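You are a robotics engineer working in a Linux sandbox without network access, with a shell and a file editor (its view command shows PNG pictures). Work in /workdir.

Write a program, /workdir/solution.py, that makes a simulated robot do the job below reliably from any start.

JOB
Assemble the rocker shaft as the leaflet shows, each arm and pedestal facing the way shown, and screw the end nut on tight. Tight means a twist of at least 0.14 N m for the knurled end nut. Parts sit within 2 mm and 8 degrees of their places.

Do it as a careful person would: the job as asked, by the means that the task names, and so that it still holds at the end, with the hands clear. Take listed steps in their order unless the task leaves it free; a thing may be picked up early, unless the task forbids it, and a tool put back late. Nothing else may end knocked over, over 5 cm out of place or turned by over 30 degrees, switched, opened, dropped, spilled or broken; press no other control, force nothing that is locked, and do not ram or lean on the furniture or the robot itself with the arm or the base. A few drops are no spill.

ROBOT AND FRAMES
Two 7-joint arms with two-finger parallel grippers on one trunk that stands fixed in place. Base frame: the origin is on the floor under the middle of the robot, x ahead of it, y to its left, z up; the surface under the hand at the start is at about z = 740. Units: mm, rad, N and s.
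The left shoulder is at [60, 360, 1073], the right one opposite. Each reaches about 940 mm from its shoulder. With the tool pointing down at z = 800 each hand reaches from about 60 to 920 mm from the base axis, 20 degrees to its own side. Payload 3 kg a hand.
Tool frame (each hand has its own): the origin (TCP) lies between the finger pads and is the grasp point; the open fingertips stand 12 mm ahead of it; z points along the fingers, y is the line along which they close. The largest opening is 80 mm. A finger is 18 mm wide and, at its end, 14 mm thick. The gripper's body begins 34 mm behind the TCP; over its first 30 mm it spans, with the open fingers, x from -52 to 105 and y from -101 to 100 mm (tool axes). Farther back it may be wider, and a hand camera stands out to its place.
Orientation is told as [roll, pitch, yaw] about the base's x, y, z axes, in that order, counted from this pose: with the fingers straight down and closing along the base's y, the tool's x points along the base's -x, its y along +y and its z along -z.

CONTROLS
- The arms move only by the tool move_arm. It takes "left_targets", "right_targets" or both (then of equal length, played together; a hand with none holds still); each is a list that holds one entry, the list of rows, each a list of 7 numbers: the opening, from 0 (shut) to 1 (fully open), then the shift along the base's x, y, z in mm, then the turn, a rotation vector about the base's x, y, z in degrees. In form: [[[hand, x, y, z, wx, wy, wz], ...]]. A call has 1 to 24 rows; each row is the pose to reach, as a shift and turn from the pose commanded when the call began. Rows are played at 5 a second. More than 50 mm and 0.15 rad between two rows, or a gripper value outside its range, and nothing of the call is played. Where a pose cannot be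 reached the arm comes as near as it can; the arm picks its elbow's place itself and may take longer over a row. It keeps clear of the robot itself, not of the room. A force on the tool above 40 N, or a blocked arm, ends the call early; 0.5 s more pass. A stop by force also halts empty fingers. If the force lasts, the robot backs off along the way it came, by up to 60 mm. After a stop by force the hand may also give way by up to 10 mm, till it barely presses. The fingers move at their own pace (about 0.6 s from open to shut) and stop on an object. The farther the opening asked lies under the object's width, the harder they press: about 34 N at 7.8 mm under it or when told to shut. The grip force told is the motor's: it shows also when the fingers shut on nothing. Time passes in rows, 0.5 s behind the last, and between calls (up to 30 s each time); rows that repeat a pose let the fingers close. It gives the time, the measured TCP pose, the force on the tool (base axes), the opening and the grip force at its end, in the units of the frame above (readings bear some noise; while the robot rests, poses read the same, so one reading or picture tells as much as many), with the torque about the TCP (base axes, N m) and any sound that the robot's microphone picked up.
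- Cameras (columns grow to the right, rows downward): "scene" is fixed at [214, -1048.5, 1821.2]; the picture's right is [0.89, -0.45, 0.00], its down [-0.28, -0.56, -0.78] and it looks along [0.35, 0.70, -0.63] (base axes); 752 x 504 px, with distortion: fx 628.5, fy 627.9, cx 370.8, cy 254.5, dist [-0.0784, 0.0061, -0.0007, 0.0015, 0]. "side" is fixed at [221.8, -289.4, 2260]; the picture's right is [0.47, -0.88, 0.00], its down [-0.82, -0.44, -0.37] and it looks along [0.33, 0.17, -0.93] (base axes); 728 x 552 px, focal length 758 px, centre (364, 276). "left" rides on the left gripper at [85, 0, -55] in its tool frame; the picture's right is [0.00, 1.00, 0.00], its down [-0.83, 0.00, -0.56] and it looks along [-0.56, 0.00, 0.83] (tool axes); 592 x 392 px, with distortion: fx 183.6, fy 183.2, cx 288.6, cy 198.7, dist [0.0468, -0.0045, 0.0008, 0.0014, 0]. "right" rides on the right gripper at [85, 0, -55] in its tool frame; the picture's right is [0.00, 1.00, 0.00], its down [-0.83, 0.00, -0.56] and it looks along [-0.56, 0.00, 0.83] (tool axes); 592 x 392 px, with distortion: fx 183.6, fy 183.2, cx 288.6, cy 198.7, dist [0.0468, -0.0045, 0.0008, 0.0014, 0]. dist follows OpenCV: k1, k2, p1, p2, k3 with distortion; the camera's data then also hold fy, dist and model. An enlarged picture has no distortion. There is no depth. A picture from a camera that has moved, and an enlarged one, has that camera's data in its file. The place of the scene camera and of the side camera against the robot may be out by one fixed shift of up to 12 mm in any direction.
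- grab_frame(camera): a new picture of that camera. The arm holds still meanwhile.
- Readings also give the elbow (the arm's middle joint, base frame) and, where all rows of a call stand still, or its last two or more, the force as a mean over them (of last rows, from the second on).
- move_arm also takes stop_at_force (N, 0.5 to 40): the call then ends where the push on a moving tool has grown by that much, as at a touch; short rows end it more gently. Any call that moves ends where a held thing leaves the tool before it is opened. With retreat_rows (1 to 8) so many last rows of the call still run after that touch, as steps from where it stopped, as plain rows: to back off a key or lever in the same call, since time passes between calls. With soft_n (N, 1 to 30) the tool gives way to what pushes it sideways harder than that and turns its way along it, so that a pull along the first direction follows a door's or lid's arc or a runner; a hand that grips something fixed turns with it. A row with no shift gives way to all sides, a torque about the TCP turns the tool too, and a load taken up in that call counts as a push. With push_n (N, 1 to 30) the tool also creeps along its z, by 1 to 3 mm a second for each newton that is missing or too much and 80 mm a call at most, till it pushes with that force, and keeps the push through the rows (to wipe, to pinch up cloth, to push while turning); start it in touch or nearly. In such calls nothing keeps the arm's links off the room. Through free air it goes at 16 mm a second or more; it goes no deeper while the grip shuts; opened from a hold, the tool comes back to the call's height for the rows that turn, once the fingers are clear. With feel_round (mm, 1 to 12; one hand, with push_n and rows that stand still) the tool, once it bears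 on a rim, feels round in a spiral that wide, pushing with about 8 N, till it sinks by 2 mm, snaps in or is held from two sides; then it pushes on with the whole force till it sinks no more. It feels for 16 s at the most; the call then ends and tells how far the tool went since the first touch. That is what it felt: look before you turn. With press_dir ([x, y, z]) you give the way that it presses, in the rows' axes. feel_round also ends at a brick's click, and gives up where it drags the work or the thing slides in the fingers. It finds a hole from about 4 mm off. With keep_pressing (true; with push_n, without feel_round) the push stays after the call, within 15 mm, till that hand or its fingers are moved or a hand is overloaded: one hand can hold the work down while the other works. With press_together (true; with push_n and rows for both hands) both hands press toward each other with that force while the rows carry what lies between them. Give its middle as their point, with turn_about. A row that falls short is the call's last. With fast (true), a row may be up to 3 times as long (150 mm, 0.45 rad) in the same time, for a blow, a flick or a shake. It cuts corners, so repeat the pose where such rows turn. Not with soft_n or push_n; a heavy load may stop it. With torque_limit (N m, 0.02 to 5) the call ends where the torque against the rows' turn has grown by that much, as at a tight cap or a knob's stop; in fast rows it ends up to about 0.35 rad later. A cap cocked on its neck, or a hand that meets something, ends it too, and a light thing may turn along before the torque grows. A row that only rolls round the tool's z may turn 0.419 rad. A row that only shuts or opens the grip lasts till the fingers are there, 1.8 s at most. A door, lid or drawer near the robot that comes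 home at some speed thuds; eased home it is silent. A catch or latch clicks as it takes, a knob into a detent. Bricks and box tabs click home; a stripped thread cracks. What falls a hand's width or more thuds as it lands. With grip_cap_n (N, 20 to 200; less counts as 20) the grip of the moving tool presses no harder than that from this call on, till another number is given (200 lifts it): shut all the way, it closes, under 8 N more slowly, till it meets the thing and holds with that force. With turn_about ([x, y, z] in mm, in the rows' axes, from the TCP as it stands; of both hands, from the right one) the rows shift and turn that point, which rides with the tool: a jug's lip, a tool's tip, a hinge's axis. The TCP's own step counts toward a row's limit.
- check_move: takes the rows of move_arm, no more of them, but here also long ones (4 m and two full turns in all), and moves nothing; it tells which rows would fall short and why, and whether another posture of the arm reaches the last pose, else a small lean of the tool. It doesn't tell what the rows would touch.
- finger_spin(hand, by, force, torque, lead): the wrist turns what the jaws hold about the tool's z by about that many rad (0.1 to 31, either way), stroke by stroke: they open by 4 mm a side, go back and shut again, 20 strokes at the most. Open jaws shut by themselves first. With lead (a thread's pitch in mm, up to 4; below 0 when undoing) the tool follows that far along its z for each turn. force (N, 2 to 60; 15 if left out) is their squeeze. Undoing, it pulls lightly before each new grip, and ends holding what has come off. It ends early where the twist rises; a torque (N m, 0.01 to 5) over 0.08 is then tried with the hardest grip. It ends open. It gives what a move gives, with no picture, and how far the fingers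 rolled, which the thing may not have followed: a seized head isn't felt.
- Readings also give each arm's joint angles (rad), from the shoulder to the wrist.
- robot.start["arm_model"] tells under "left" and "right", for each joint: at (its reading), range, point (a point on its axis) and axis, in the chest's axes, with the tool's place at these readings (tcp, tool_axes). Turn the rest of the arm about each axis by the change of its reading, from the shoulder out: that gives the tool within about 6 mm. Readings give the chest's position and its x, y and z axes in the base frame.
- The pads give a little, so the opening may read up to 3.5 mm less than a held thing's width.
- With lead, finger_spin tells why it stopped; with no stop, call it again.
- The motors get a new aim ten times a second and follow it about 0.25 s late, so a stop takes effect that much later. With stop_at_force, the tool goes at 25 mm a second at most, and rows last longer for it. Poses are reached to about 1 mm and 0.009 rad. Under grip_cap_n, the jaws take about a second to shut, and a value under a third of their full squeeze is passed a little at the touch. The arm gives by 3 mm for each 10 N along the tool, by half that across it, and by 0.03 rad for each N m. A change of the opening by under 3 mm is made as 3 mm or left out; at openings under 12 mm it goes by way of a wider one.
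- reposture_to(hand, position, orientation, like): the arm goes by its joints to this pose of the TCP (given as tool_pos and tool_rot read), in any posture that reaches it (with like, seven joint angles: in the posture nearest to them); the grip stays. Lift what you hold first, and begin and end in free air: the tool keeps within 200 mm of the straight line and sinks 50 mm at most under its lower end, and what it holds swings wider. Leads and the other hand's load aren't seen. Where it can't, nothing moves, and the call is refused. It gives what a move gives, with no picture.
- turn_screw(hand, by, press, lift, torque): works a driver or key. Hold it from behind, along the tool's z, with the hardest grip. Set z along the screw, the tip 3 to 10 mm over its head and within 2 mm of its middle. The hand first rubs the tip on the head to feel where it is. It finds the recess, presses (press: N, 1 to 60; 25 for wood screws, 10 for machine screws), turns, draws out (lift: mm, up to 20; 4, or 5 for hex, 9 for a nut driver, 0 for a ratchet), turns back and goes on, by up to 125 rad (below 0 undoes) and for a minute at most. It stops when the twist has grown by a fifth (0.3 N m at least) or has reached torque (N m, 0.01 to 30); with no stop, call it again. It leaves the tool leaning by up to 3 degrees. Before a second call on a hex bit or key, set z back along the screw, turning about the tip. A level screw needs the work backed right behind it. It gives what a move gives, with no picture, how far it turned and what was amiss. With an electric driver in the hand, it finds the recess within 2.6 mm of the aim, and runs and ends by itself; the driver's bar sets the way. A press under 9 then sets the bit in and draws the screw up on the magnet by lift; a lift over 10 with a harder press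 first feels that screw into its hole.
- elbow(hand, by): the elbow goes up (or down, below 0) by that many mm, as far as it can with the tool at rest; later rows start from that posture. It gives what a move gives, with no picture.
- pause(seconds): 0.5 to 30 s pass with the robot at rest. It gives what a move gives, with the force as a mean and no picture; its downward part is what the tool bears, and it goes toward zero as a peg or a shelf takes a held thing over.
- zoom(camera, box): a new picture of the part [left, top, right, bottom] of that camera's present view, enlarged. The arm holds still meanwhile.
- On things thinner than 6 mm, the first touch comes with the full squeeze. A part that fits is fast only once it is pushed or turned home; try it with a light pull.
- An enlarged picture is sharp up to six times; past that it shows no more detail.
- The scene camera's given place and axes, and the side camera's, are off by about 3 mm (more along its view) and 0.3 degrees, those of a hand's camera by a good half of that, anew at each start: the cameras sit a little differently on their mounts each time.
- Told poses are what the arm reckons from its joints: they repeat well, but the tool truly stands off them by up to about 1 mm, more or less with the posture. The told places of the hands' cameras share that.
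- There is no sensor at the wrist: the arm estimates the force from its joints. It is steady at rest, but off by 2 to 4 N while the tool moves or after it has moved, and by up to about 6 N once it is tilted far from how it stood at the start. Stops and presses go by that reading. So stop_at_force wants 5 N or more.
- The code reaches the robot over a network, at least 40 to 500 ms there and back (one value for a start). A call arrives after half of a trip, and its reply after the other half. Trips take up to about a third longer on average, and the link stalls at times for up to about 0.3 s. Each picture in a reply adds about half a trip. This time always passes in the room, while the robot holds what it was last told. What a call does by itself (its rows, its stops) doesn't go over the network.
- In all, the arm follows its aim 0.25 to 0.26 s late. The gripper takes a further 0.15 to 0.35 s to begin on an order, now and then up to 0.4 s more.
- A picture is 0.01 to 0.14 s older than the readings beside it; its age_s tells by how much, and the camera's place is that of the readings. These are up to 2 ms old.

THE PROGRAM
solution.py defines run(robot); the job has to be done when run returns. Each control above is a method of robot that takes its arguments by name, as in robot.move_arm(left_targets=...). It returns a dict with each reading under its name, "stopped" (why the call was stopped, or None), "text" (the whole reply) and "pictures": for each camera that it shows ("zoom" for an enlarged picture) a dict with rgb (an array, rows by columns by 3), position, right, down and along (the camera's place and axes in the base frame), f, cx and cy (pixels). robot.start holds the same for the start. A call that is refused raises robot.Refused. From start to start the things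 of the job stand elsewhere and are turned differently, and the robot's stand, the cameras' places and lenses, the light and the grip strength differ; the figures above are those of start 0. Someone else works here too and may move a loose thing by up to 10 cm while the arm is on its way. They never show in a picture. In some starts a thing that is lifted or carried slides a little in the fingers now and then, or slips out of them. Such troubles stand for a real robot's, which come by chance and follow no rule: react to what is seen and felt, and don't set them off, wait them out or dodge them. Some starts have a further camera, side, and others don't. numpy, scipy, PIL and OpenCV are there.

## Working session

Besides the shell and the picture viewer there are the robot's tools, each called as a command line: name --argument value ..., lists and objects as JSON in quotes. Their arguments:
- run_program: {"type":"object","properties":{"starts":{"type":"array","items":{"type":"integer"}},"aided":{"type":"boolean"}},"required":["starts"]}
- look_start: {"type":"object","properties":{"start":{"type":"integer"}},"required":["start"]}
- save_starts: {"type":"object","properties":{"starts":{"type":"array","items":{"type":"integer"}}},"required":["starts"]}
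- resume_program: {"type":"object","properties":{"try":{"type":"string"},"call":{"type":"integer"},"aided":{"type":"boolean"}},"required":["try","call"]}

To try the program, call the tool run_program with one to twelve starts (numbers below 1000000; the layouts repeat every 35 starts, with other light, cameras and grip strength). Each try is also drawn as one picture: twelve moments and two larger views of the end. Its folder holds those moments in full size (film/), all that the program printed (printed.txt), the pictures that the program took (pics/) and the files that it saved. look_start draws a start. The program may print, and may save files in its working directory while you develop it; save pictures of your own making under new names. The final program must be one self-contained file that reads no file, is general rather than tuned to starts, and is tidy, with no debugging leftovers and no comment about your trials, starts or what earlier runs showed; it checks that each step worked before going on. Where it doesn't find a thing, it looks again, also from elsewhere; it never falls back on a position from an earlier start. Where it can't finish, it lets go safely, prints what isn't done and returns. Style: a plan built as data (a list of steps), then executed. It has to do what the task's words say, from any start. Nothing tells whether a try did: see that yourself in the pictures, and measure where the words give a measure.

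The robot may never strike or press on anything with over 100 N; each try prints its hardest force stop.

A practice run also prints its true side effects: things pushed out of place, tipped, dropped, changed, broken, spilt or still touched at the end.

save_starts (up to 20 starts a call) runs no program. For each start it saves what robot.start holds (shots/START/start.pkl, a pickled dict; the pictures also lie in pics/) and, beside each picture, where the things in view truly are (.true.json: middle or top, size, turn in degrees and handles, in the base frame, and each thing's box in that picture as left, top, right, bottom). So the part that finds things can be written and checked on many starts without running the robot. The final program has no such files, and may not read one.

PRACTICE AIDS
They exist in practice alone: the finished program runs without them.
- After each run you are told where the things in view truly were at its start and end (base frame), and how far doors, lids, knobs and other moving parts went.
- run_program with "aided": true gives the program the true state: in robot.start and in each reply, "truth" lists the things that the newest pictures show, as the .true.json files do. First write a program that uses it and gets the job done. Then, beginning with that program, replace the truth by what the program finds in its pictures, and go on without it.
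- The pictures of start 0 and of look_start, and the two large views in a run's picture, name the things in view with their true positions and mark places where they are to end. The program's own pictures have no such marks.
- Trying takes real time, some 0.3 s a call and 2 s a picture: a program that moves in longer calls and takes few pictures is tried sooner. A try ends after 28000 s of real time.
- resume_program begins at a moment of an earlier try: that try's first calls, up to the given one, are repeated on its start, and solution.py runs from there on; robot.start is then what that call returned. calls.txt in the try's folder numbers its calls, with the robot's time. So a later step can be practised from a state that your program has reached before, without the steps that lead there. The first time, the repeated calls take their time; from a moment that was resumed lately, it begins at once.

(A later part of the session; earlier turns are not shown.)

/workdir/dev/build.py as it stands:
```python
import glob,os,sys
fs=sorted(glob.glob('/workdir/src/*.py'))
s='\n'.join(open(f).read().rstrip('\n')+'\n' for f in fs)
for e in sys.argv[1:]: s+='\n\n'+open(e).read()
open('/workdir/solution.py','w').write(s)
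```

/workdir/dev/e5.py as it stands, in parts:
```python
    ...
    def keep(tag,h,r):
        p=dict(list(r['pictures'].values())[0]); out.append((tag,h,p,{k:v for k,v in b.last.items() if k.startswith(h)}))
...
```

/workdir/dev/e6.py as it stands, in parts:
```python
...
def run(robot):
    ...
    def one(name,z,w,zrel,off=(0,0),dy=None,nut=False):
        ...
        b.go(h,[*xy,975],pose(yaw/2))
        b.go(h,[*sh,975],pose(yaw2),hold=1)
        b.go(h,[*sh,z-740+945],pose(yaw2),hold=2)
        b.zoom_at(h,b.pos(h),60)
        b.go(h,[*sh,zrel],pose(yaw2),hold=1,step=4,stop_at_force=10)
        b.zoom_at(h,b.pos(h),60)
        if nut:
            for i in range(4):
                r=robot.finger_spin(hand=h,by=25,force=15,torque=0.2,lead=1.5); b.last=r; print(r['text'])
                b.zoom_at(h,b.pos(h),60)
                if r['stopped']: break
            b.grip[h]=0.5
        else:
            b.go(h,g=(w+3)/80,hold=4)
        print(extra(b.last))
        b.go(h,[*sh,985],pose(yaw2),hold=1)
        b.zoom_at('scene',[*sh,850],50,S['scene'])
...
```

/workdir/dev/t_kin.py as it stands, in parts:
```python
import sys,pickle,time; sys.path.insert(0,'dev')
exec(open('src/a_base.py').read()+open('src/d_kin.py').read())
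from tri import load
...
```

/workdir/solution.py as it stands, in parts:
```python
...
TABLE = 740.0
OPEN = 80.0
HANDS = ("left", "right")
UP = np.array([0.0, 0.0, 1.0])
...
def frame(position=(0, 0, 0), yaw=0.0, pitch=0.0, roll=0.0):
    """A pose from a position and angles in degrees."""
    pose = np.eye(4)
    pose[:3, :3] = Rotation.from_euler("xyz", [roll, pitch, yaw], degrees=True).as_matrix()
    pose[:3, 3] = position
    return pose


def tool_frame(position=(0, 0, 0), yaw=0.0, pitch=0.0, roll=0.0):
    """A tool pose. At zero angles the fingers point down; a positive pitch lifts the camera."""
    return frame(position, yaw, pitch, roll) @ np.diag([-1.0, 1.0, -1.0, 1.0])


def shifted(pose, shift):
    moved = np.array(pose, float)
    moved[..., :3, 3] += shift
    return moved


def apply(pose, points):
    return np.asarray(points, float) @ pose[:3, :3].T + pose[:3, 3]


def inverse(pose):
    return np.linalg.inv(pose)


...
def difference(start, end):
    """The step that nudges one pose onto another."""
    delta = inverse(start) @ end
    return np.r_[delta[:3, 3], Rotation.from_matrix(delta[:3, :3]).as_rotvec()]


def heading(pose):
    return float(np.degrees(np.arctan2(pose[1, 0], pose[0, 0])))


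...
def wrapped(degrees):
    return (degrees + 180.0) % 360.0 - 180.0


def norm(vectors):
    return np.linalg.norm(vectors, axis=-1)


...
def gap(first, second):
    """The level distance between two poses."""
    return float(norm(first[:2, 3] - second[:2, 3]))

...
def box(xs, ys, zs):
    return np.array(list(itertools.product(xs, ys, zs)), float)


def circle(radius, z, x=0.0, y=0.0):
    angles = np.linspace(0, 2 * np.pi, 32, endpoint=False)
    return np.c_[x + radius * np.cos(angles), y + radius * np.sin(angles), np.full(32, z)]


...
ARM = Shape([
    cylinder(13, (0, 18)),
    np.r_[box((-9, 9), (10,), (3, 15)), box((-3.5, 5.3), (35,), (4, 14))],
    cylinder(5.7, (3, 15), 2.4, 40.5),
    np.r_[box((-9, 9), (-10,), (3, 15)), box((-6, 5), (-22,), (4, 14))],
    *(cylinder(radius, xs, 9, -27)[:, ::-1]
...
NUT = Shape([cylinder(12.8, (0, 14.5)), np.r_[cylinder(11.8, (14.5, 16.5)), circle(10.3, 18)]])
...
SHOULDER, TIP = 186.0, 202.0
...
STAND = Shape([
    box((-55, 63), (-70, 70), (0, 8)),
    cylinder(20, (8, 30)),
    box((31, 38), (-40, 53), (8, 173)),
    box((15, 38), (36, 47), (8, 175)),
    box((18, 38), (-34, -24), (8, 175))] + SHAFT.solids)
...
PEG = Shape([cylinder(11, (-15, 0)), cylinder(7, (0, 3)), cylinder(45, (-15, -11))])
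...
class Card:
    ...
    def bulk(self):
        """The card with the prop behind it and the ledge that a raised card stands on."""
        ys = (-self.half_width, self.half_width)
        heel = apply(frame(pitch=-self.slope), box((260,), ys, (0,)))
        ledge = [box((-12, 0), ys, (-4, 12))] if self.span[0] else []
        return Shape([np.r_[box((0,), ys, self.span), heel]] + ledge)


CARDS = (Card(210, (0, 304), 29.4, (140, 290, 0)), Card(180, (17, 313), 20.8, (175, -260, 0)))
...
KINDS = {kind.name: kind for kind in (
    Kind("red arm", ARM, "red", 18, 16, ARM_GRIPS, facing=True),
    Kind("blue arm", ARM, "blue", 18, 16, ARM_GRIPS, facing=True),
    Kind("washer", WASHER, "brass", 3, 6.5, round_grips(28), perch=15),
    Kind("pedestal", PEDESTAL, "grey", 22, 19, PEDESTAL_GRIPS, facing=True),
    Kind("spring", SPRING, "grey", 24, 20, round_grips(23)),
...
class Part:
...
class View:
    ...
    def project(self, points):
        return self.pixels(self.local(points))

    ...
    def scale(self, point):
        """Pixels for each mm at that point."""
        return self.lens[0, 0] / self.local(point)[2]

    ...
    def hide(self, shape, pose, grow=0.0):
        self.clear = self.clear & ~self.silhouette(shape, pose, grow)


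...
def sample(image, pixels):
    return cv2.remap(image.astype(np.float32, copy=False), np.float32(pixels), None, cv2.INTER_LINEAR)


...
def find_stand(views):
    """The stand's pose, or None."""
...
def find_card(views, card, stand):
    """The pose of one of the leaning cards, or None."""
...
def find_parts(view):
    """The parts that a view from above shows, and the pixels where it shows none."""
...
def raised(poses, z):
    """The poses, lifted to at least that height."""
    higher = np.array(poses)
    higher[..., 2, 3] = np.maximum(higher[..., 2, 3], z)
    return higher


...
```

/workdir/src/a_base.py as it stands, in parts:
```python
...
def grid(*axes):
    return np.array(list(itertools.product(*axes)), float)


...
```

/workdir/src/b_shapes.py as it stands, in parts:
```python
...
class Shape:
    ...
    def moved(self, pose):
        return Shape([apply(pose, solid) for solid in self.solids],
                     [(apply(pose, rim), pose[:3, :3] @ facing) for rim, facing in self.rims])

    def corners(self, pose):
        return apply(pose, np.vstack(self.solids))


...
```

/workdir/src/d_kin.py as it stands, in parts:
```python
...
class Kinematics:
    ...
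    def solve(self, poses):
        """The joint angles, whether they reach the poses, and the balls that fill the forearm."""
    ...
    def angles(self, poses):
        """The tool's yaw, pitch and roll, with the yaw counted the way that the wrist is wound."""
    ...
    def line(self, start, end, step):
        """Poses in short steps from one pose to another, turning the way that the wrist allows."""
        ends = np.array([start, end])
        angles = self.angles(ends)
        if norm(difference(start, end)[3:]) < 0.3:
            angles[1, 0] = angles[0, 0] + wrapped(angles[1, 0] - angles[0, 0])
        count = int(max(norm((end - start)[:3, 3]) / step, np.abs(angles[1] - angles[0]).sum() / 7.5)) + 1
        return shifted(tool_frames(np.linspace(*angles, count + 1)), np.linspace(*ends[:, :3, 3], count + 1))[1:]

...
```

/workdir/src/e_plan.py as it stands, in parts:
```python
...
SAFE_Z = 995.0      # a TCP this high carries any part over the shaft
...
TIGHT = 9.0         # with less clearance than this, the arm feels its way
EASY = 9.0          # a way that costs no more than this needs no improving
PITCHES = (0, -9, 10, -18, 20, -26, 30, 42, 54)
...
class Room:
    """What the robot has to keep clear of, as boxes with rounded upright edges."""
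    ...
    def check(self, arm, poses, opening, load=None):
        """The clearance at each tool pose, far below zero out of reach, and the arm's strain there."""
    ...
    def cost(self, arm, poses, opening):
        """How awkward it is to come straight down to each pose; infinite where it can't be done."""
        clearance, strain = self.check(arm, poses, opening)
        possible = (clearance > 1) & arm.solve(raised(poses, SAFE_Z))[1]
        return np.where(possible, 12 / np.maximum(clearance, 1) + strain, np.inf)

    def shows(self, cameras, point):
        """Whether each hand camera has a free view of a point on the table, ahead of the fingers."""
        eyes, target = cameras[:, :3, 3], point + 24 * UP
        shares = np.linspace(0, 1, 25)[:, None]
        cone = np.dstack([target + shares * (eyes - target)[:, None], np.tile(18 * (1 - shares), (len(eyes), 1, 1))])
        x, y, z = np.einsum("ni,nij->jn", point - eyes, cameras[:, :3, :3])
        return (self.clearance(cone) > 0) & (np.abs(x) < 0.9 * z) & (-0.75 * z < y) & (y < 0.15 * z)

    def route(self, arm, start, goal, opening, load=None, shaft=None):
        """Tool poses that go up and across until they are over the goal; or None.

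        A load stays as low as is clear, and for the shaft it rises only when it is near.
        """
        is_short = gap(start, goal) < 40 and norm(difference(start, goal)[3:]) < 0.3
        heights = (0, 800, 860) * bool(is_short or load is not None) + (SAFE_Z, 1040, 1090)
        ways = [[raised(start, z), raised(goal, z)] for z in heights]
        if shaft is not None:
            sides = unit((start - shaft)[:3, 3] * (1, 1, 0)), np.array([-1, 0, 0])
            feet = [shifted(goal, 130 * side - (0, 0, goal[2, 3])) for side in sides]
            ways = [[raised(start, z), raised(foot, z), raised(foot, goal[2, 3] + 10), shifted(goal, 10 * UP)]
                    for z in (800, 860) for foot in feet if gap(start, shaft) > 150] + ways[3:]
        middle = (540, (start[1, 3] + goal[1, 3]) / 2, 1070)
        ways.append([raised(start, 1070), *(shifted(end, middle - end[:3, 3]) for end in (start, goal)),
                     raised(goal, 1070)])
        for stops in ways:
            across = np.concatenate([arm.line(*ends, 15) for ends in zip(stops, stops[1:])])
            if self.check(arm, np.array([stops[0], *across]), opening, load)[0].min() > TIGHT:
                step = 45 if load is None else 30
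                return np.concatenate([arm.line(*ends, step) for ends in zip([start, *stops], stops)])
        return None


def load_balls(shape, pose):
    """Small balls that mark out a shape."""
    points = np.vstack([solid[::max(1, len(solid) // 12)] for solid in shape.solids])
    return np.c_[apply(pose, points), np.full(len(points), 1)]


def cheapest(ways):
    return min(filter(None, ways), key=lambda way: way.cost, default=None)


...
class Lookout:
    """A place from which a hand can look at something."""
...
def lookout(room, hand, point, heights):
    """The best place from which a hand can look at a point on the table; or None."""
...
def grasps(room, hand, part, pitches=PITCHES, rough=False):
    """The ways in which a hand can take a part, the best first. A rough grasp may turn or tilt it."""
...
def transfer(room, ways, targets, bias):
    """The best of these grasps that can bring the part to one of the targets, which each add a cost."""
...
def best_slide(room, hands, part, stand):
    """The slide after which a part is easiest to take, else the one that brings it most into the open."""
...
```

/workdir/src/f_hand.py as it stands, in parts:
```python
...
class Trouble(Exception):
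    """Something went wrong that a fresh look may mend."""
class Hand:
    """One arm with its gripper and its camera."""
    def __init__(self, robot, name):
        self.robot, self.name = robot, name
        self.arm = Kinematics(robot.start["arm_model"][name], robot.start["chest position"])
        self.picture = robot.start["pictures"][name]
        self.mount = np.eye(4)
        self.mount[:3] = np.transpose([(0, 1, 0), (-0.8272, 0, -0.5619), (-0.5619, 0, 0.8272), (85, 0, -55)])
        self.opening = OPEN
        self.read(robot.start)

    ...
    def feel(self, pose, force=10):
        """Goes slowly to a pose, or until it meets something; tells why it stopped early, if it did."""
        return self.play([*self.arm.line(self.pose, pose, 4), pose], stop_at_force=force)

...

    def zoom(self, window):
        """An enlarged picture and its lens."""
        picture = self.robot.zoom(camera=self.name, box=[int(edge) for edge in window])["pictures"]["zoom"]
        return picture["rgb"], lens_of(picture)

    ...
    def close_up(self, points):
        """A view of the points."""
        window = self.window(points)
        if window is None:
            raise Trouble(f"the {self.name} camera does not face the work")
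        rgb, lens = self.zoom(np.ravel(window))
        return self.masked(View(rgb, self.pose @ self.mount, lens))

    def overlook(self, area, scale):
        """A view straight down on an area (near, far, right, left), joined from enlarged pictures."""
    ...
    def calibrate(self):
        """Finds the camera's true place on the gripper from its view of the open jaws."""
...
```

```bash
cd /workdir; python3 - <<'EOF'
p='src/f_hand.py'; s=open(p).read()
a=s.index('        self.opening = OPEN\n'); b=s.index('    def zoom(')
s=s[:a]+'''        self.side = np.sign(self.arm.shoulder[1])
        self.rest = tool_frame((400, 520 * self.side, 1100))
        self.opening = OPEN
        self.load = None    # the part that it holds, posed in the tool frame
        self.read(robot.start)

    def read(self, reply):
        name = self.name
        self.pose = tool_frame(reply[f"{name}_tool_pos"], *np.degrees(reply[f"{name}_tool_rot"])[::-1])
        self.width = reply[f"{name}_gripper_width"]
        self.joints = np.array(reply[f"{name}_joint angles"])

    def is_resting(self):
        return gap(self.pose, self.rest) < 20

    def effort(self, poses):
        """A cost for fetching this hand, for turning it and for reaching across the body."""
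        turn = np.abs(self.arm.angles(poses)[:, 0] - self.arm.angles(self.pose[None])[0, 0])
        return 0.7 * self.is_resting() + turn / 200 + np.maximum(-self.side * poses[:, 1, 3] - 100, 0) / 50

    def call(self, control, **arguments):
        """Uses a control of the robot and tells why it stopped early, if it did."""
        try:
            reply = getattr(self.robot, control)(**arguments)
        except self.robot.Refused as refusal:
            raise Trouble(f"{control} was refused: {refusal}") from refusal
        self.read(reply)
        return reply["stopped"]

    def play(self, poses, **options):
        """Goes through the poses and tells why it stopped early, if it did."""
        for first in range(0, len(poses), 20):
            batch = np.array([*poses[first:first + 20]])
            batch = batch[[*range(len(batch)), -1]]
            turns = Rotation.from_matrix(batch[:, :3, :3] @ self.pose[:3, :3].T).as_rotvec(degrees=True)
            rows = np.c_[np.full(len(batch), self.opening / OPEN), (batch - self.pose)[:, :3, 3], turns]
            stopped = self.call("move_arm", **{f"{self.name}_targets": [rows.tolist()]}, **options)
            miss = difference(self.pose, batch[-1])
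            if stopped or norm(miss[:3]) > 6 or norm(miss[3:]) > 0.04:
                return stopped or "it fell short"
        return None

    def follow(self, poses, **options):
        """Goes through poses that lie in free air."""
        stopped = self.play(poses, **options)
        if stopped:
            raise Trouble(f"the {self.name} arm did not get there: {stopped}")

    def go(self, pose, step=40):
        self.follow(self.arm.line(self.pose, pose, step))

    def feel(self, pose, force=10):
        """Goes slowly to a pose, or until it meets something; tells why it stopped early, if it did."""
        return self.play(self.arm.line(self.pose, pose, 4), stop_at_force=force)

    def jaws(self, opening):
        self.opening = min(opening, OPEN)
        self.play([self.pose] * 3)

    def lift_elbow(self):
        """Brings the arm back to the posture that the plans reckon with, if it has strayed from it."""
        joints, reached, _ = self.arm.solve(self.pose[None])
        if reached[0] and np.abs(joints[0] - self.joints).max() > 0.15:
            orientation = np.radians(wrapped(self.arm.angles(self.pose[None])[0, ::-1]))
            self.call("reposture_to", hand=self.name, position=self.pose[:3, 3].tolist(),
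                      orientation=orientation.tolist(), like=joints[0].tolist())

'''+s[b:]
open(p,'w').write(s)
p='src/e_plan.py'; s=open(p).read()
s=s.replace("step = 45 if load is None else 30","step = 40 if load is None else 25")
open(p,'w').write(s)
p='src/d_kin.py'; s=open(p).read()
s=s.replace(".sum() / 7.5))",".sum() / 6))")
open(p,'w').write(s)
EOF
cat > src/g_job.py <<'EOF'

# ----------------------------------------------------------------------------------------- job

WORKTOP = (280, 1100, -620, 620)
STACK_FOOT = 34.0       # the height of the lowest seat on the shaft


def around(point, reach):
    return point[0] - reach, point[0] + reach, point[1] - reach, point[1] + reach


class Job:
    """What is known of the table, and the things that the robot does there."""

    def __init__(self, robot, parts):
        self.hands = [Hand(robot, name) for name in HANDS]
        self.wanted = [KINDS[name] for name in parts]
        self.stand = None
        self.cards, self.pegs = [], []
        self.loose, self.stack = [], []
        self.fresh = []     # the parts that the last close look showed
        self.clues = []     # places where a part went missing

    # --- knowing where things are

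    def fixtures(self):
        return [(STAND, self.stand), *self.cards, *((part.kind.shape, part.pose) for part in self.stack)]

    def room(self, without=None):
        return Room(self.fixtures() + [(PEG, pose) for pose in self.pegs]
                    + [(part.kind.shape, part.pose) for part in self.loose if part is not without])

    def known(self, kind):
        return [part for part in self.loose if part.kind is kind]

    def note(self, view, keep=lambda part: True):
        """Takes in what a view from above shows of the loose parts, and gives those that it shows."""
        for shape, pose in self.fixtures():
            view.hide(shape, pose, 3 * view.scale(pose[:3, 3]))
        found, bare = find_parts(view)
        found = [part for part in found if keep(part)]

        def is_gone(part):
            middle = apply(part.pose, circle(9, part.kind.height / 2))
            return sample(bare, view.project(middle)[None]).mean() > 0.7

        self.loose = [part for part in self.loose
                      if not is_gone(part) and all(gap(part.pose, new.pose) > 21 for new in found)] + found
        for part in found:
            if part.pose[2, 3] > TABLE + 12:
                self.pegs = [peg for peg in self.pegs if gap(peg, part.pose) > 35] + [part.pose]
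        return found

    def look_over(self, point):
        """Looks at the table round a point from high up, wherever a hand can get a view of it."""
        room = self.room()
        place = cheapest(lookout(room, hand, point, (1000, 1050)) for hand in self.hands)
        if place:
            self.travel(place.hand, place.pose)
            self.note(place.hand.overlook(around(point, 200), 1.6),
                      lambda part: np.abs(part.pose[:2, 3] - point[:2]).max() < 160)

    def search(self, is_found):
        """Looks over the table from place after place until what is missing has been found."""
        behind = apply(self.stand, ((110, -60, 0), (110, 60, 0), (40, -300, 0), (30, 300, 0)))
        ahead = grid((540, 390), (0, -300, 300), (TABLE,))
        places, self.clues = [*self.clues, *behind, *ahead], []
        for point in places:
            if not is_found():
                self.look_over(point)

    def look_before(self, way):
        """Looks closely at a part, if it can be done from over the place where the hand will touch it."""
        hand, point, room = way.hand, way.part.pose[:3, 3], self.room()
        hand.opening = way.opening
        poses = np.array([shifted(way.pose, lift * UP) for lift in (60, 90, 130, 180, 240)])
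        good = room.shows(poses @ hand.mount, point) & (room.check(hand.arm, poses, way.opening)[0] > TIGHT)
        place = Lookout(0, hand, poses[good][0]) if good.any() else lookout(room, hand, point, (880, 940, 1000))
        place = place or cheapest(lookout(room, other, point, (940, 1000, 1050)) for other in self.hands)
        self.loose = [part for part in self.loose if place or part is not way.part]
        if place:
            self.travel(place.hand, place.pose)
            self.fresh = self.note(place.hand.overlook(around(point, 100), 2.5),
                                   lambda part: gap(part.pose, way.part.pose) < 55)
            self.loose = [part for part in self.loose if part is not way.part]
        if not any(part.kind is way.part.kind for part in self.fresh):
            self.look_over(point)

    def stand_view(self, hand, yaw=0):
        """A view of the whole shaft from before it."""
        self.travel(hand, self.stand @ frame(yaw=yaw) @ tool_frame((-75, 0, SAFE_Z - TABLE)))
        return hand.close_up(apply(self.stand, box((-45, 45), (-65, 65), (20, TIP + 10))))

    # --- moving about

    def travel(self, hand, goal, to_shaft=False):
        """Brings a hand to a pose by a clear route, with the other hand out of the way."""
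        for other in self.hands:
            if other is not hand and goal is not hand.rest and not other.is_resting():
                self.travel(other, other.rest)
        room = self.room()
        load = hand.load and load_balls(hand.load.kind.shape, hand.load.pose)
        opening = max(hand.opening, hand.width)
        route = room.route(hand.arm, hand.pose, goal, opening, load, self.stand if to_shaft else None)
        if route is None:
            raise Trouble(f"the {hand.name} hand has no clear route")
        for leg in (route, hand.arm.line(route[-1], goal, 30)):
            tight = room.check(hand.arm, leg, opening, load)[0] < TIGHT
            for poses in np.split(np.arange(len(leg)), np.flatnonzero(np.diff(tight)) + 1):
                hand.follow(leg[poses], **({"stop_at_force": 15} if tight[poses[0]] else {}))
            if leg is route and not hand.load and hand.pose[2, 3] > SAFE_Z - 5:
                hand.lift_elbow()

    # --- choosing what to do

    def seat(self):
        """The height of the next seat on the shaft."""
        return STACK_FOOT + sum(part.kind.height for part in self.stack)

    def to_shaft(self, room, part):
        """The best grasp that brings a part straight to the shaft; or None."""
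        is_nut = part.kind.shape is NUT
        heights = [TIP] if is_nut else [z for z in (168, 172, 175, 178) if z > self.seat() + 1] or [self.seat() + 2]
        yaw, z = grid((0,) if part.kind.facing else range(0, 360, 30), heights).T
        targets = np.array([self.stand @ frame((0, 0, height), turn) for turn, height in zip(yaw, z)])
        return cheapest(transfer(room, grasps(room, hand, part, (0,) if is_nut else PITCHES), targets,
                                 (z - z.min()) / 5) for hand in self.hands)

    def free_places(self):
        """Poses on the open table before the stand where a part can be set down, and their costs."""
        middle = apply(self.stand, (-170, 0, 0))
        points = grid(range(420, int(middle[0]) + 50, 20), range(-400, 401, 20), (TABLE,))
        taken = np.array([part.pose for part in self.loose] + self.pegs + [self.stand])[:, :3, 3]
        crowding = np.maximum(100 - norm((points[:, None] - taken)[..., :2]).min(1), 0)
        costs = crowding / 5 + norm(points - middle) / 200
        best = [np.argmin(costs + np.maximum(side * points[:, 1], 0)) for side in (-1, 0, 1)]
        return np.array([frame(points[i], yaw) for i in best for yaw in range(0, 360, 30)]), np.repeat(costs[best], 12)

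    def aside(self, room, part):
        """The best grasp that brings a part out to the open table; or None."""
        targets, costs = self.free_places()
        best = cheapest(transfer(room, grasps(room, hand, part, rough=True), targets, costs - costs.min())
                        for hand in self.hands)
        return best

    def remedy(self, stuck):
        """The best next thing to do about parts that are hard to take; or None."""
        room = self.room()
        lift = cheapest(self.aside(room, part) for part in stuck)
        if lift and lift.cost < EASY + 3:
            return lift
        neighbours = [part for part in self.loose if part not in stuck and not part.kind.perch
                      and part.pose[0, 3] > self.stand[0, 3] - 30 and min(gap(part.pose, it.pose) for it in stuck) < 130]
        return (cheapest(self.aside(room, part) for part in neighbours)
                or cheapest([lift and replace(lift, cost=lift.cost + 2),
                             *(best_slide(self.room(part), self.hands, part, self.stand)
                               for part in stuck if part.kind.spots)]))

    def confirmed(self, choose):
        """The way that choose() gives once its part has just been seen from close by."""
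        self.fresh = []
        for _ in range(8):
            way = choose()
            if way is None or way.part in self.fresh:
                return way
            self.look_before(way)
        raise Trouble("the part is not where it was seen")

    # --- handling

    def take(self, grasp):
        hand = grasp.hand
        hand.opening = grasp.opening
        self.travel(hand, shifted(grasp.pose, 30 * UP))
        if hand.feel(grasp.pose):
            raise Trouble(f"the fingers met something on their way to the {grasp.part.kind.name}")
        hand.jaws(0)
        if abs(hand.width + 1 - grasp.width) > 4:
            hand.jaws(grasp.opening)
            raise Trouble(f"the jaws did not shut on the {grasp.part.kind.name}")
        self.loose.remove(grasp.part)
        hand.load = Part(grasp.part.kind, grasp.held)
        hand.follow(hand.arm.line(hand.pose, shifted(grasp.pose, 30 * UP), 5), stop_at_force=15)

    def look_at_load(self, hand):
        """Finds how the part truly sits in the fingers."""
        shape = hand.load.kind.shape.moved(hand.load.pose)
        view = hand.close_up(apply(hand.pose, np.vstack([shape.corners(frame(shift)) for shift in box(*[(-6, 6)] * 3)])))
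        pose, share = fit([view], shape, hand.pose, (1.5, 0.3, 1.5, 1, 4, 3))
        if share > 0.4:
            hand.load.pose = inverse(hand.pose) @ pose @ hand.load.pose

    def let_go(self, hand):
        hand.load = None
        hand.jaws(hand.width + 6)

    def set_down(self, hand, target):
        kind, drop = hand.load.kind, target @ inverse(hand.load.pose)
        self.travel(hand, shifted(drop, 25 * UP))
        hand.feel(shifted(drop, -1.5 * UP), 7)
        if hand.width < 5 or hand.pose[2, 3] > drop[2, 3] + 8:
            raise Trouble(f"the {kind.name} did not reach the table")
        self.let_go(hand)
        hand.jaws(hand.width + 10)
        hand.go(shifted(hand.pose, 30 * UP), 10)
        self.loose.append(Part(kind, target))

    def slide(self, way):
        hand = way.hand
        hand.opening = way.opening
        self.travel(hand, shifted(way.pose, 15 * UP))
        touched = hand.feel(shifted(way.pose, -5 * UP), 7)
        if hand.pose[2, 3] > way.pose[2, 3] + 7:
            raise Trouble(f"the hand met something on its way to the {way.part.kind.name}")
        start = shifted(hand.pose, -1.5 * bool(touched) * UP)
        hand.play([start, *hand.arm.line(start, shifted(start, way.shift), 4)], stop_at_force=16)
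        way.part.pose = shifted(way.part.pose, (hand.pose - start)[:3, 3] * (1, 1, 0))
        hand.feel(shifted(hand.pose, 15 * UP), 15)

    def carry_out(self, way):
        if isinstance(way, Slide):
            self.slide(way)
        else:
            self.take(way)
            self.set_down(way.hand, way.target)

    def pick_up(self, kind):
        """Takes a part of this kind so that it can go on the shaft, first making room if need be."""
        def choose():
            self.search(lambda: self.known(kind))
            if not self.known(kind):
                raise Trouble(f"no {kind.name} is to be seen")
            room = self.room()
            direct = cheapest(self.to_shaft(room, part) for part in self.known(kind))
            if direct and (direct.cost < EASY + 6 or kind.perch or patience == 0):
                return direct
            return self.remedy(self.known(kind)) or direct

        for patience in range(5, -1, -1):
            way = self.confirmed(choose)
            if way is None:
                break
            if isinstance(way, Grasp) and gap(way.target, self.stand) < 1:
                self.take(way)
                return way
            self.carry_out(way)
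        raise Trouble(f"the {kind.name} lies where no hand can take it")

    def lower_on_shaft(self, hand, target, enough):
        """Lowers the held part over the shaft, at least until its lower end is at that height."""
        above = self.stand @ frame((0, 0, TIP + 10), heading(inverse(self.stand) @ target))
        self.travel(hand, above @ inverse(hand.load.pose), to_shaft=True)
        for _ in range(3):
            self.look_at_load(hand)
            hand.go(above @ inverse(hand.load.pose), 5)
            hand.feel(target @ inverse(hand.load.pose))
            if hand.width < 5:
                raise Trouble(f"the {hand.load.kind.name} slipped from the fingers")
            if (hand.pose @ hand.load.pose)[2, 3] < TABLE + enough:
                return
            hand.go(above @ inverse(hand.load.pose), 5)
        raise Trouble(f"the {hand.load.kind.name} does not go on the shaft")

    # --- the steps of the plan

    def survey(self):
        """Finds the stand, the cards and the parts."""
        for hand in self.hands:
            hand.go(tool_frame((520, 240 * hand.side, 1120)))
            hand.calibrate()
        views = [hand.overlook(WORKTOP, 1.2) for hand in self.hands]
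        self.stand = find_stand(views)
        if self.stand is None:
            raise Trouble("the stand is not to be seen")
        for view in views:
            view.hide(STAND, self.stand, 3)
        poses = [find_card(views, card, self.stand) for card in CARDS]
        self.cards = [(card.bulk(), pose) for card, pose in zip(CARDS, poses) if pose is not None]
        for view in views:
            self.note(view)
        views = [self.stand_view(hand, -35 * hand.side) for hand in self.hands]
        self.stand, _ = fit(views, STAND, self.stand, (3, 3, 0, 0, 0, 1))
        self.search(lambda: all(len(self.known(kind)) >= self.wanted.count(kind) for kind in KINDS.values()))

    def make_room(self):
        """Brings out the parts that lie too close behind the stand, while the shaft is still bare."""
        def choose():
            room = Room(self.fixtures() + [(ARM, self.stand @ frame((0, 0, z))) for z in (37, 125)]
                        + [(PEG, pose) for pose in self.pegs] + [(part.kind.shape, part.pose) for part in self.loose])
            behind = [part for part in self.loose if part.pose[0, 3] > self.stand[0, 3] + 30 and not part.kind.perch]
            ways = [self.to_shaft(room, part) for part in behind]
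            stuck = [part for part, way in zip(behind, ways) if way is None or way.cost > EASY + 3]
            return self.remedy(stuck) if stuck else None

        for _ in range(15):
            way = self.confirmed(choose)
            if way is None:
                return
            self.carry_out(way)

    def thread(self, name):
        kind = KINDS[name]
        grasp = self.pick_up(kind)
        hand = grasp.hand
        self.lower_on_shaft(hand, grasp.target, max(SHOULDER - 3, self.seat() + 5))
        self.let_go(hand)
        hand.go(raised(hand.pose, SAFE_Z - 20), 15)
        self.stack.append(Part(kind, self.stand @ frame((0, 0, self.seat()))))
        self.stand_view(hand)

    def screw_on(self, name):
        kind = KINDS[name]
        grasp = self.pick_up(kind)
        hand = grasp.hand
        self.lower_on_shaft(hand, shifted(grasp.target, -12 * UP), TIP - 3)
        hand.load = None
        for _ in range(6):
            stopped = hand.call("finger_spin", hand=hand.name, by=25, force=15, torque=0.25, lead=1.25)
            if stopped:
                break
        hand.opening = hand.width
        hand.go(raised(hand.pose, SAFE_Z - 20), 15)
        self.stack.append(Part(kind, self.stand @ frame((0, 0, self.seat()))))
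        self.stand_view(hand)

    def withdraw(self):
        for hand in self.hands:
            self.travel(hand, hand.rest)

    def recover(self):
        """After a mishap: frees the hands and lifts them clear."""
        for hand in self.hands:
            if hand.load and hand.width < 5:
                self.clues.append(np.r_[hand.pose[:2, 3], TABLE])
                hand.load = None
            hand.feel(shifted(hand.pose, 10 * UP), 20)
            hand.play(hand.arm.line(hand.pose, raised(hand.pose, SAFE_Z), 20), stop_at_force=20)
            if hand.load:
                room, (targets, costs) = self.room(), self.free_places()
                costs = costs + room.cost(hand.arm, targets @ inverse(hand.load.pose), hand.width + 16)
                self.set_down(hand, targets[costs.argmin()])


# ---------------------------------------------------------------------------------------- plan

STACK = ["washer", "red arm", "pedestal", "blue arm", "washer", "spring",
         "washer", "blue arm", "pedestal", "red arm", "washer"]
PLAN = [
    (Job.survey,),
    (Job.make_room,),
    *((Job.thread, name) for name in STACK),
    (Job.screw_on, "end nut"),
    (Job.withdraw,)]
ATTEMPTS = 6


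def run(robot):
    job = Job(robot, STACK + ["end nut"])
    for number, (action, *arguments) in enumerate(PLAN):
        for attempt in range(ATTEMPTS):
            try:
                if attempt:
                    job.recover()
                action(job, *arguments)
                break
            except Trouble as trouble:
                print(action.__name__, *arguments, "-", trouble)
        else:
            print("Not done:", ", ".join(" ".join([step[0].__name__, *step[1:]]) for step in PLAN[number:]))
            return
    print("Done.")
EOF
cat > dev/hook.py <<'EOF'
# ---- dev hooks: log to log.txt, keep data for offline work
import pickle as _pk, time as _tm, traceback as _tb
_LOG=open('log.txt','w'); _S={'t':0,'truth':{},'n':0,'calls':0}; _DATA=[]
_NAME={'shaft washer':'washer','red rocker arm':'red arm','blue rocker arm':'blue arm','shaft pedestal':'pedestal','spacer spring':'spring','knurled end nut':'end nut'}
def _log(*a): print('%4.0f c%d'%(_S['t'],_S['calls']),*a,file=_LOG,flush=True)
def _p(T):
    a=Rotation.from_matrix(T[:3,:3]*((-1,1,-1) if T[2,2]<0 else 1)).as_euler('ZYX',degrees=True)
    return '(%.1f,%.1f,%.1f|%.0f,%.0f,%.0f)'%(*T[:3,3],*a)
def _truth():
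    out=[]
    for t in _S['truth']:
        if t['name'] in _NAME:
            k=_NAME[t['name']]; o={'red arm':(6.3,2.2),'blue arm':(6.3,2.2),'pedestal':(0,-8)}.get(k,(0,0)); a=np.radians(t['yaw'])
            c=np.array(t['centre'][:2])+[o[0]*np.cos(a)-o[1]*np.sin(a),o[0]*np.sin(a)+o[1]*np.cos(a)]
            out.append((k,frame((*c,t['foot_top_z'][0]),t['yaw']+90)))
    return out
class _R:
    def __init__(s,r): s.r=r; s.start=r.start; s.Refused=r.Refused
    def __getattr__(s,n):
        def f(**k):
            _S['calls']+=1; r=getattr(s.r,n)(**k); _S['t']=r.get('t',_S['t']); _S['last']=r
            if n=='zoom':
                T=r.get('truth') or []; _S['truth']=T['things'] if isinstance(T,dict) else T; _S['seen']=_S.get('seen',[])+list(_S['truth'])
            if r['stopped']: _log('   stop:',n,r['stopped'][:110],r.get('left_force'),r.get('right_force'))
            if n in('finger_spin','reposture_to'): _log('  ',n,[l[:200] for l in r['text'].split('\n') if not l.startswith(('left','right','chest','t:'))])
            for l in r['text'].split('\n'):
                if 'sound' in l or 'thud' in l or 'crack' in l: _log('   heard:',l[:120])
            return r
        return f
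def _wrap(cls,name,before=None,after=None):
    f=getattr(cls,name)
    def g(s,*a,**k):
        if before: before(s,*a,**k)
        r=f(s,*a,**k)
        if after: after(r,s,*a,**k)
        return r
    g.__name__=name; setattr(cls,name,g)
def _cmp(p):
    _S['truth']=_S.get('seen',[]); T=_truth()
    if not T: return ''
    k,q=min(T,key=lambda x:gap(x[1],p.pose)); e=(p.pose-q)[:3,3]
    return 'err(%.1f,%.1f,%.0f|%.0f)%s'%(*e,wrapped(heading(p.pose)-heading(q))*p.kind.facing,'' if k==p.kind.name else ' IS '+k)
def _save(tag,view,**k):
    _S['n']+=1; n='v%03d_%s'%(_S['n'],tag)
    cv2.imwrite(n+'.jpg',(np.exp(view.tone)-10).clip(0,255).astype(np.uint8)[...,::-1],[cv2.IMWRITE_JPEG_QUALITY,96])
    _DATA.append(dict(name=n,camera=view.camera,lens=view.lens,clear=np.packbits(view.clear),truth=[t for t in _S.get('seen',[])],**k)); return n
def _noted(r,s,v,*a,**k):
    _log('  saw',_S['v'],*[f'{p.kind.name}{_p(p.pose)}{_cmp(p)}' for p in r]); _S['seen']=[]
def _pre_note(s,v,*a,**k): _S['v']=_save('top',v,stand=s.stand,cards=[c[1] for c in s.cards],stack=[(p.kind.name,p.pose) for p in s.stack])
_wrap(Job,'note',_pre_note,_noted)
_wrap(Job,'take',lambda s,g:_log('TAKE',g.part.kind.name,g.hand.name,_p(g.pose),'open',g.opening,'cost %.1f'%g.cost,'to',_p(g.target@inverse(g.held))),lambda r,s,g:_log('  width',g.hand.width))
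_wrap(Job,'slide',lambda s,w:_log('SLIDE',w.part.kind.name,w.hand.name,_p(w.pose),w.shift.round(),'cost %.1f clear %.0f'%(w.cost,s.room(w.part).check(w.hand.arm,w.pose[None],80)[0][0])))
_wrap(Job,'look_over',lambda s,p:_log('look_over',np.round(p)))
_wrap(Job,'recover',lambda s:_log('RECOVER',[_p(h.pose) for h in s.hands]))
def _pre_load(s,h): _S['held']=h.load.pose.copy()
def _post_load(r,s,h):
    d=difference(np.eye(4),h.load.pose@inverse(_S['held']))
    _log('  load',_save('load',_S['close'],tool=h.pose,held=_S['held'],kind=h.load.kind.name,stand=s.stand),d[:3].round(1),np.degrees(d[3:]).round(1),'share %.2f'%_S['share'])
_wrap(Job,'look_at_load',_pre_load,_post_load)
_wrap(Hand,'close_up',None,lambda r,*a:_S.update(close=r))
_wrap(Job,'let_go',lambda s,h:_log('  let go',_p(h.pose),_p(h.pose@h.load.pose),'F',_S['last'].get(h.name+'_force')))
_wrap(Job,'stand_view',None,lambda r,s,h,*a:_log('  stand view',_save('stand',r,stand=s.stand,stack=[(p.kind.name,p.pose) for p in s.stack])))
_fit=fit
def fit(*a):
    r=_fit(*a); _S['share']=r[1]; return r
_wrap(Job,'make_room',lambda s:_log('stand',_p(s.stand),'cards',[_p(c[1]) for c in s.cards],len(s.loose)))
PLAN=[(getattr(Job,a.__name__),*r) for a,*r in PLAN]
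_run=run; _print=print
def print(*a,**k):
    if 'file' not in k: _log('PRINT',*a); a=[str(x)[:150] for x in a]
    _print(*a,**k)
def run(robot):
    t=_tm.time()
    try: _run(_R(robot))
    finally: _pk.dump(_DATA,open('data.pkl','wb')); _print('real %.0f s'%(_tm.time()-t))
EOF
python3 dev/build.py dev/hook.py; python3 -m pyflakes solution.py 2>&1 | head
```

```text
python3.13: No module named pyflakes
```

run_program --starts '[50]' --aided true

```text
start 50: the program ran to its end; ended at 319 s after 372 calls; force stops 0; side effects: none; picture: runs/012_start50/film.png
truly, at the start (base frame, mm): shaft washer middle [791.0, -251.0, 756.0], turned -80.0 degrees; red rocker arm middle [483.0, 213.0, 749.0], turned 46.0 degrees; shaft pedestal middle [700.0, 153.0, 751.0], turned 73.0 degrees; blue rocker arm middle [633.0, 282.0, 749.0], turned -124.0 degrees; shaft washer middle [770.0, -191.0, 756.0], turned -69.0 degrees; spacer spring middle [649.0, -262.0, 752.0], turned 104.0 degrees; shaft washer middle [734.0, -270.0, 756.0], turned -72.0 degrees; blue rocker arm middle [485.0, -57.0, 749.0], turned -57.0 degrees; shaft pedestal middle [569.0, -134.0, 751.0], turned -25.0 degrees; red rocker arm middle [615.0, 55.0, 749.0], turned -154.0 degrees; shaft washer middle [713.0, -210.0, 756.0], turned -78.0 degrees; knurled end nut middle [465.0, -171.0, 749.0], turned -137.0 degrees; leaflet middle [910.0, 234.0, 873.0], turned -88.0 degrees
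truly, at the end (base frame, mm): shaft washer middle [790.0, -251.0, 756.0], turned -80.0 degrees; red rocker arm middle [483.0, 213.0, 749.0], turned 46.0 degrees; shaft pedestal middle [700.0, 153.0, 751.0], turned 73.0 degrees; blue rocker arm middle [633.0, 282.0, 749.0], turned -124.0 degrees; shaft washer middle [770.0, -190.0, 756.0], turned -69.0 degrees; spacer spring middle [649.0, -262.0, 752.0], turned 104.0 degrees; shaft washer middle [733.0, -270.0, 756.0], turned -72.0 degrees; blue rocker arm middle [485.0, -57.0, 749.0], turned -57.0 degrees; shaft pedestal middle [569.0, -134.0, 751.0], turned -25.0 degrees; red rocker arm middle [615.0, 55.0, 749.0], turned -154.0 degrees; shaft washer middle [670.0, -80.0, 775.0], turned -98.0 degrees; knurled end nut middle [465.0, -171.0, 749.0], turned -137.0 degrees; leaflet middle [910.0, 234.0, 873.0], turned -88.0 degrees; washer rack middle [751.0, -229.0, 749.0], turned -72.0 degrees
thread red arm - the part is not where it was seen
thread red arm - the part is not where it was seen
thread red arm - the part is not where it was seen
thread red arm - the part is not where it was seen
thread red arm - the part is not where it was seen
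thread red arm - the part is not where it was seen
Not done: thread red arm, thread pedestal, thread blue arm, thread washer, thread spring, thread washer, thread blue arm, thread pedestal, thread red arm, threa
real 336 s
```

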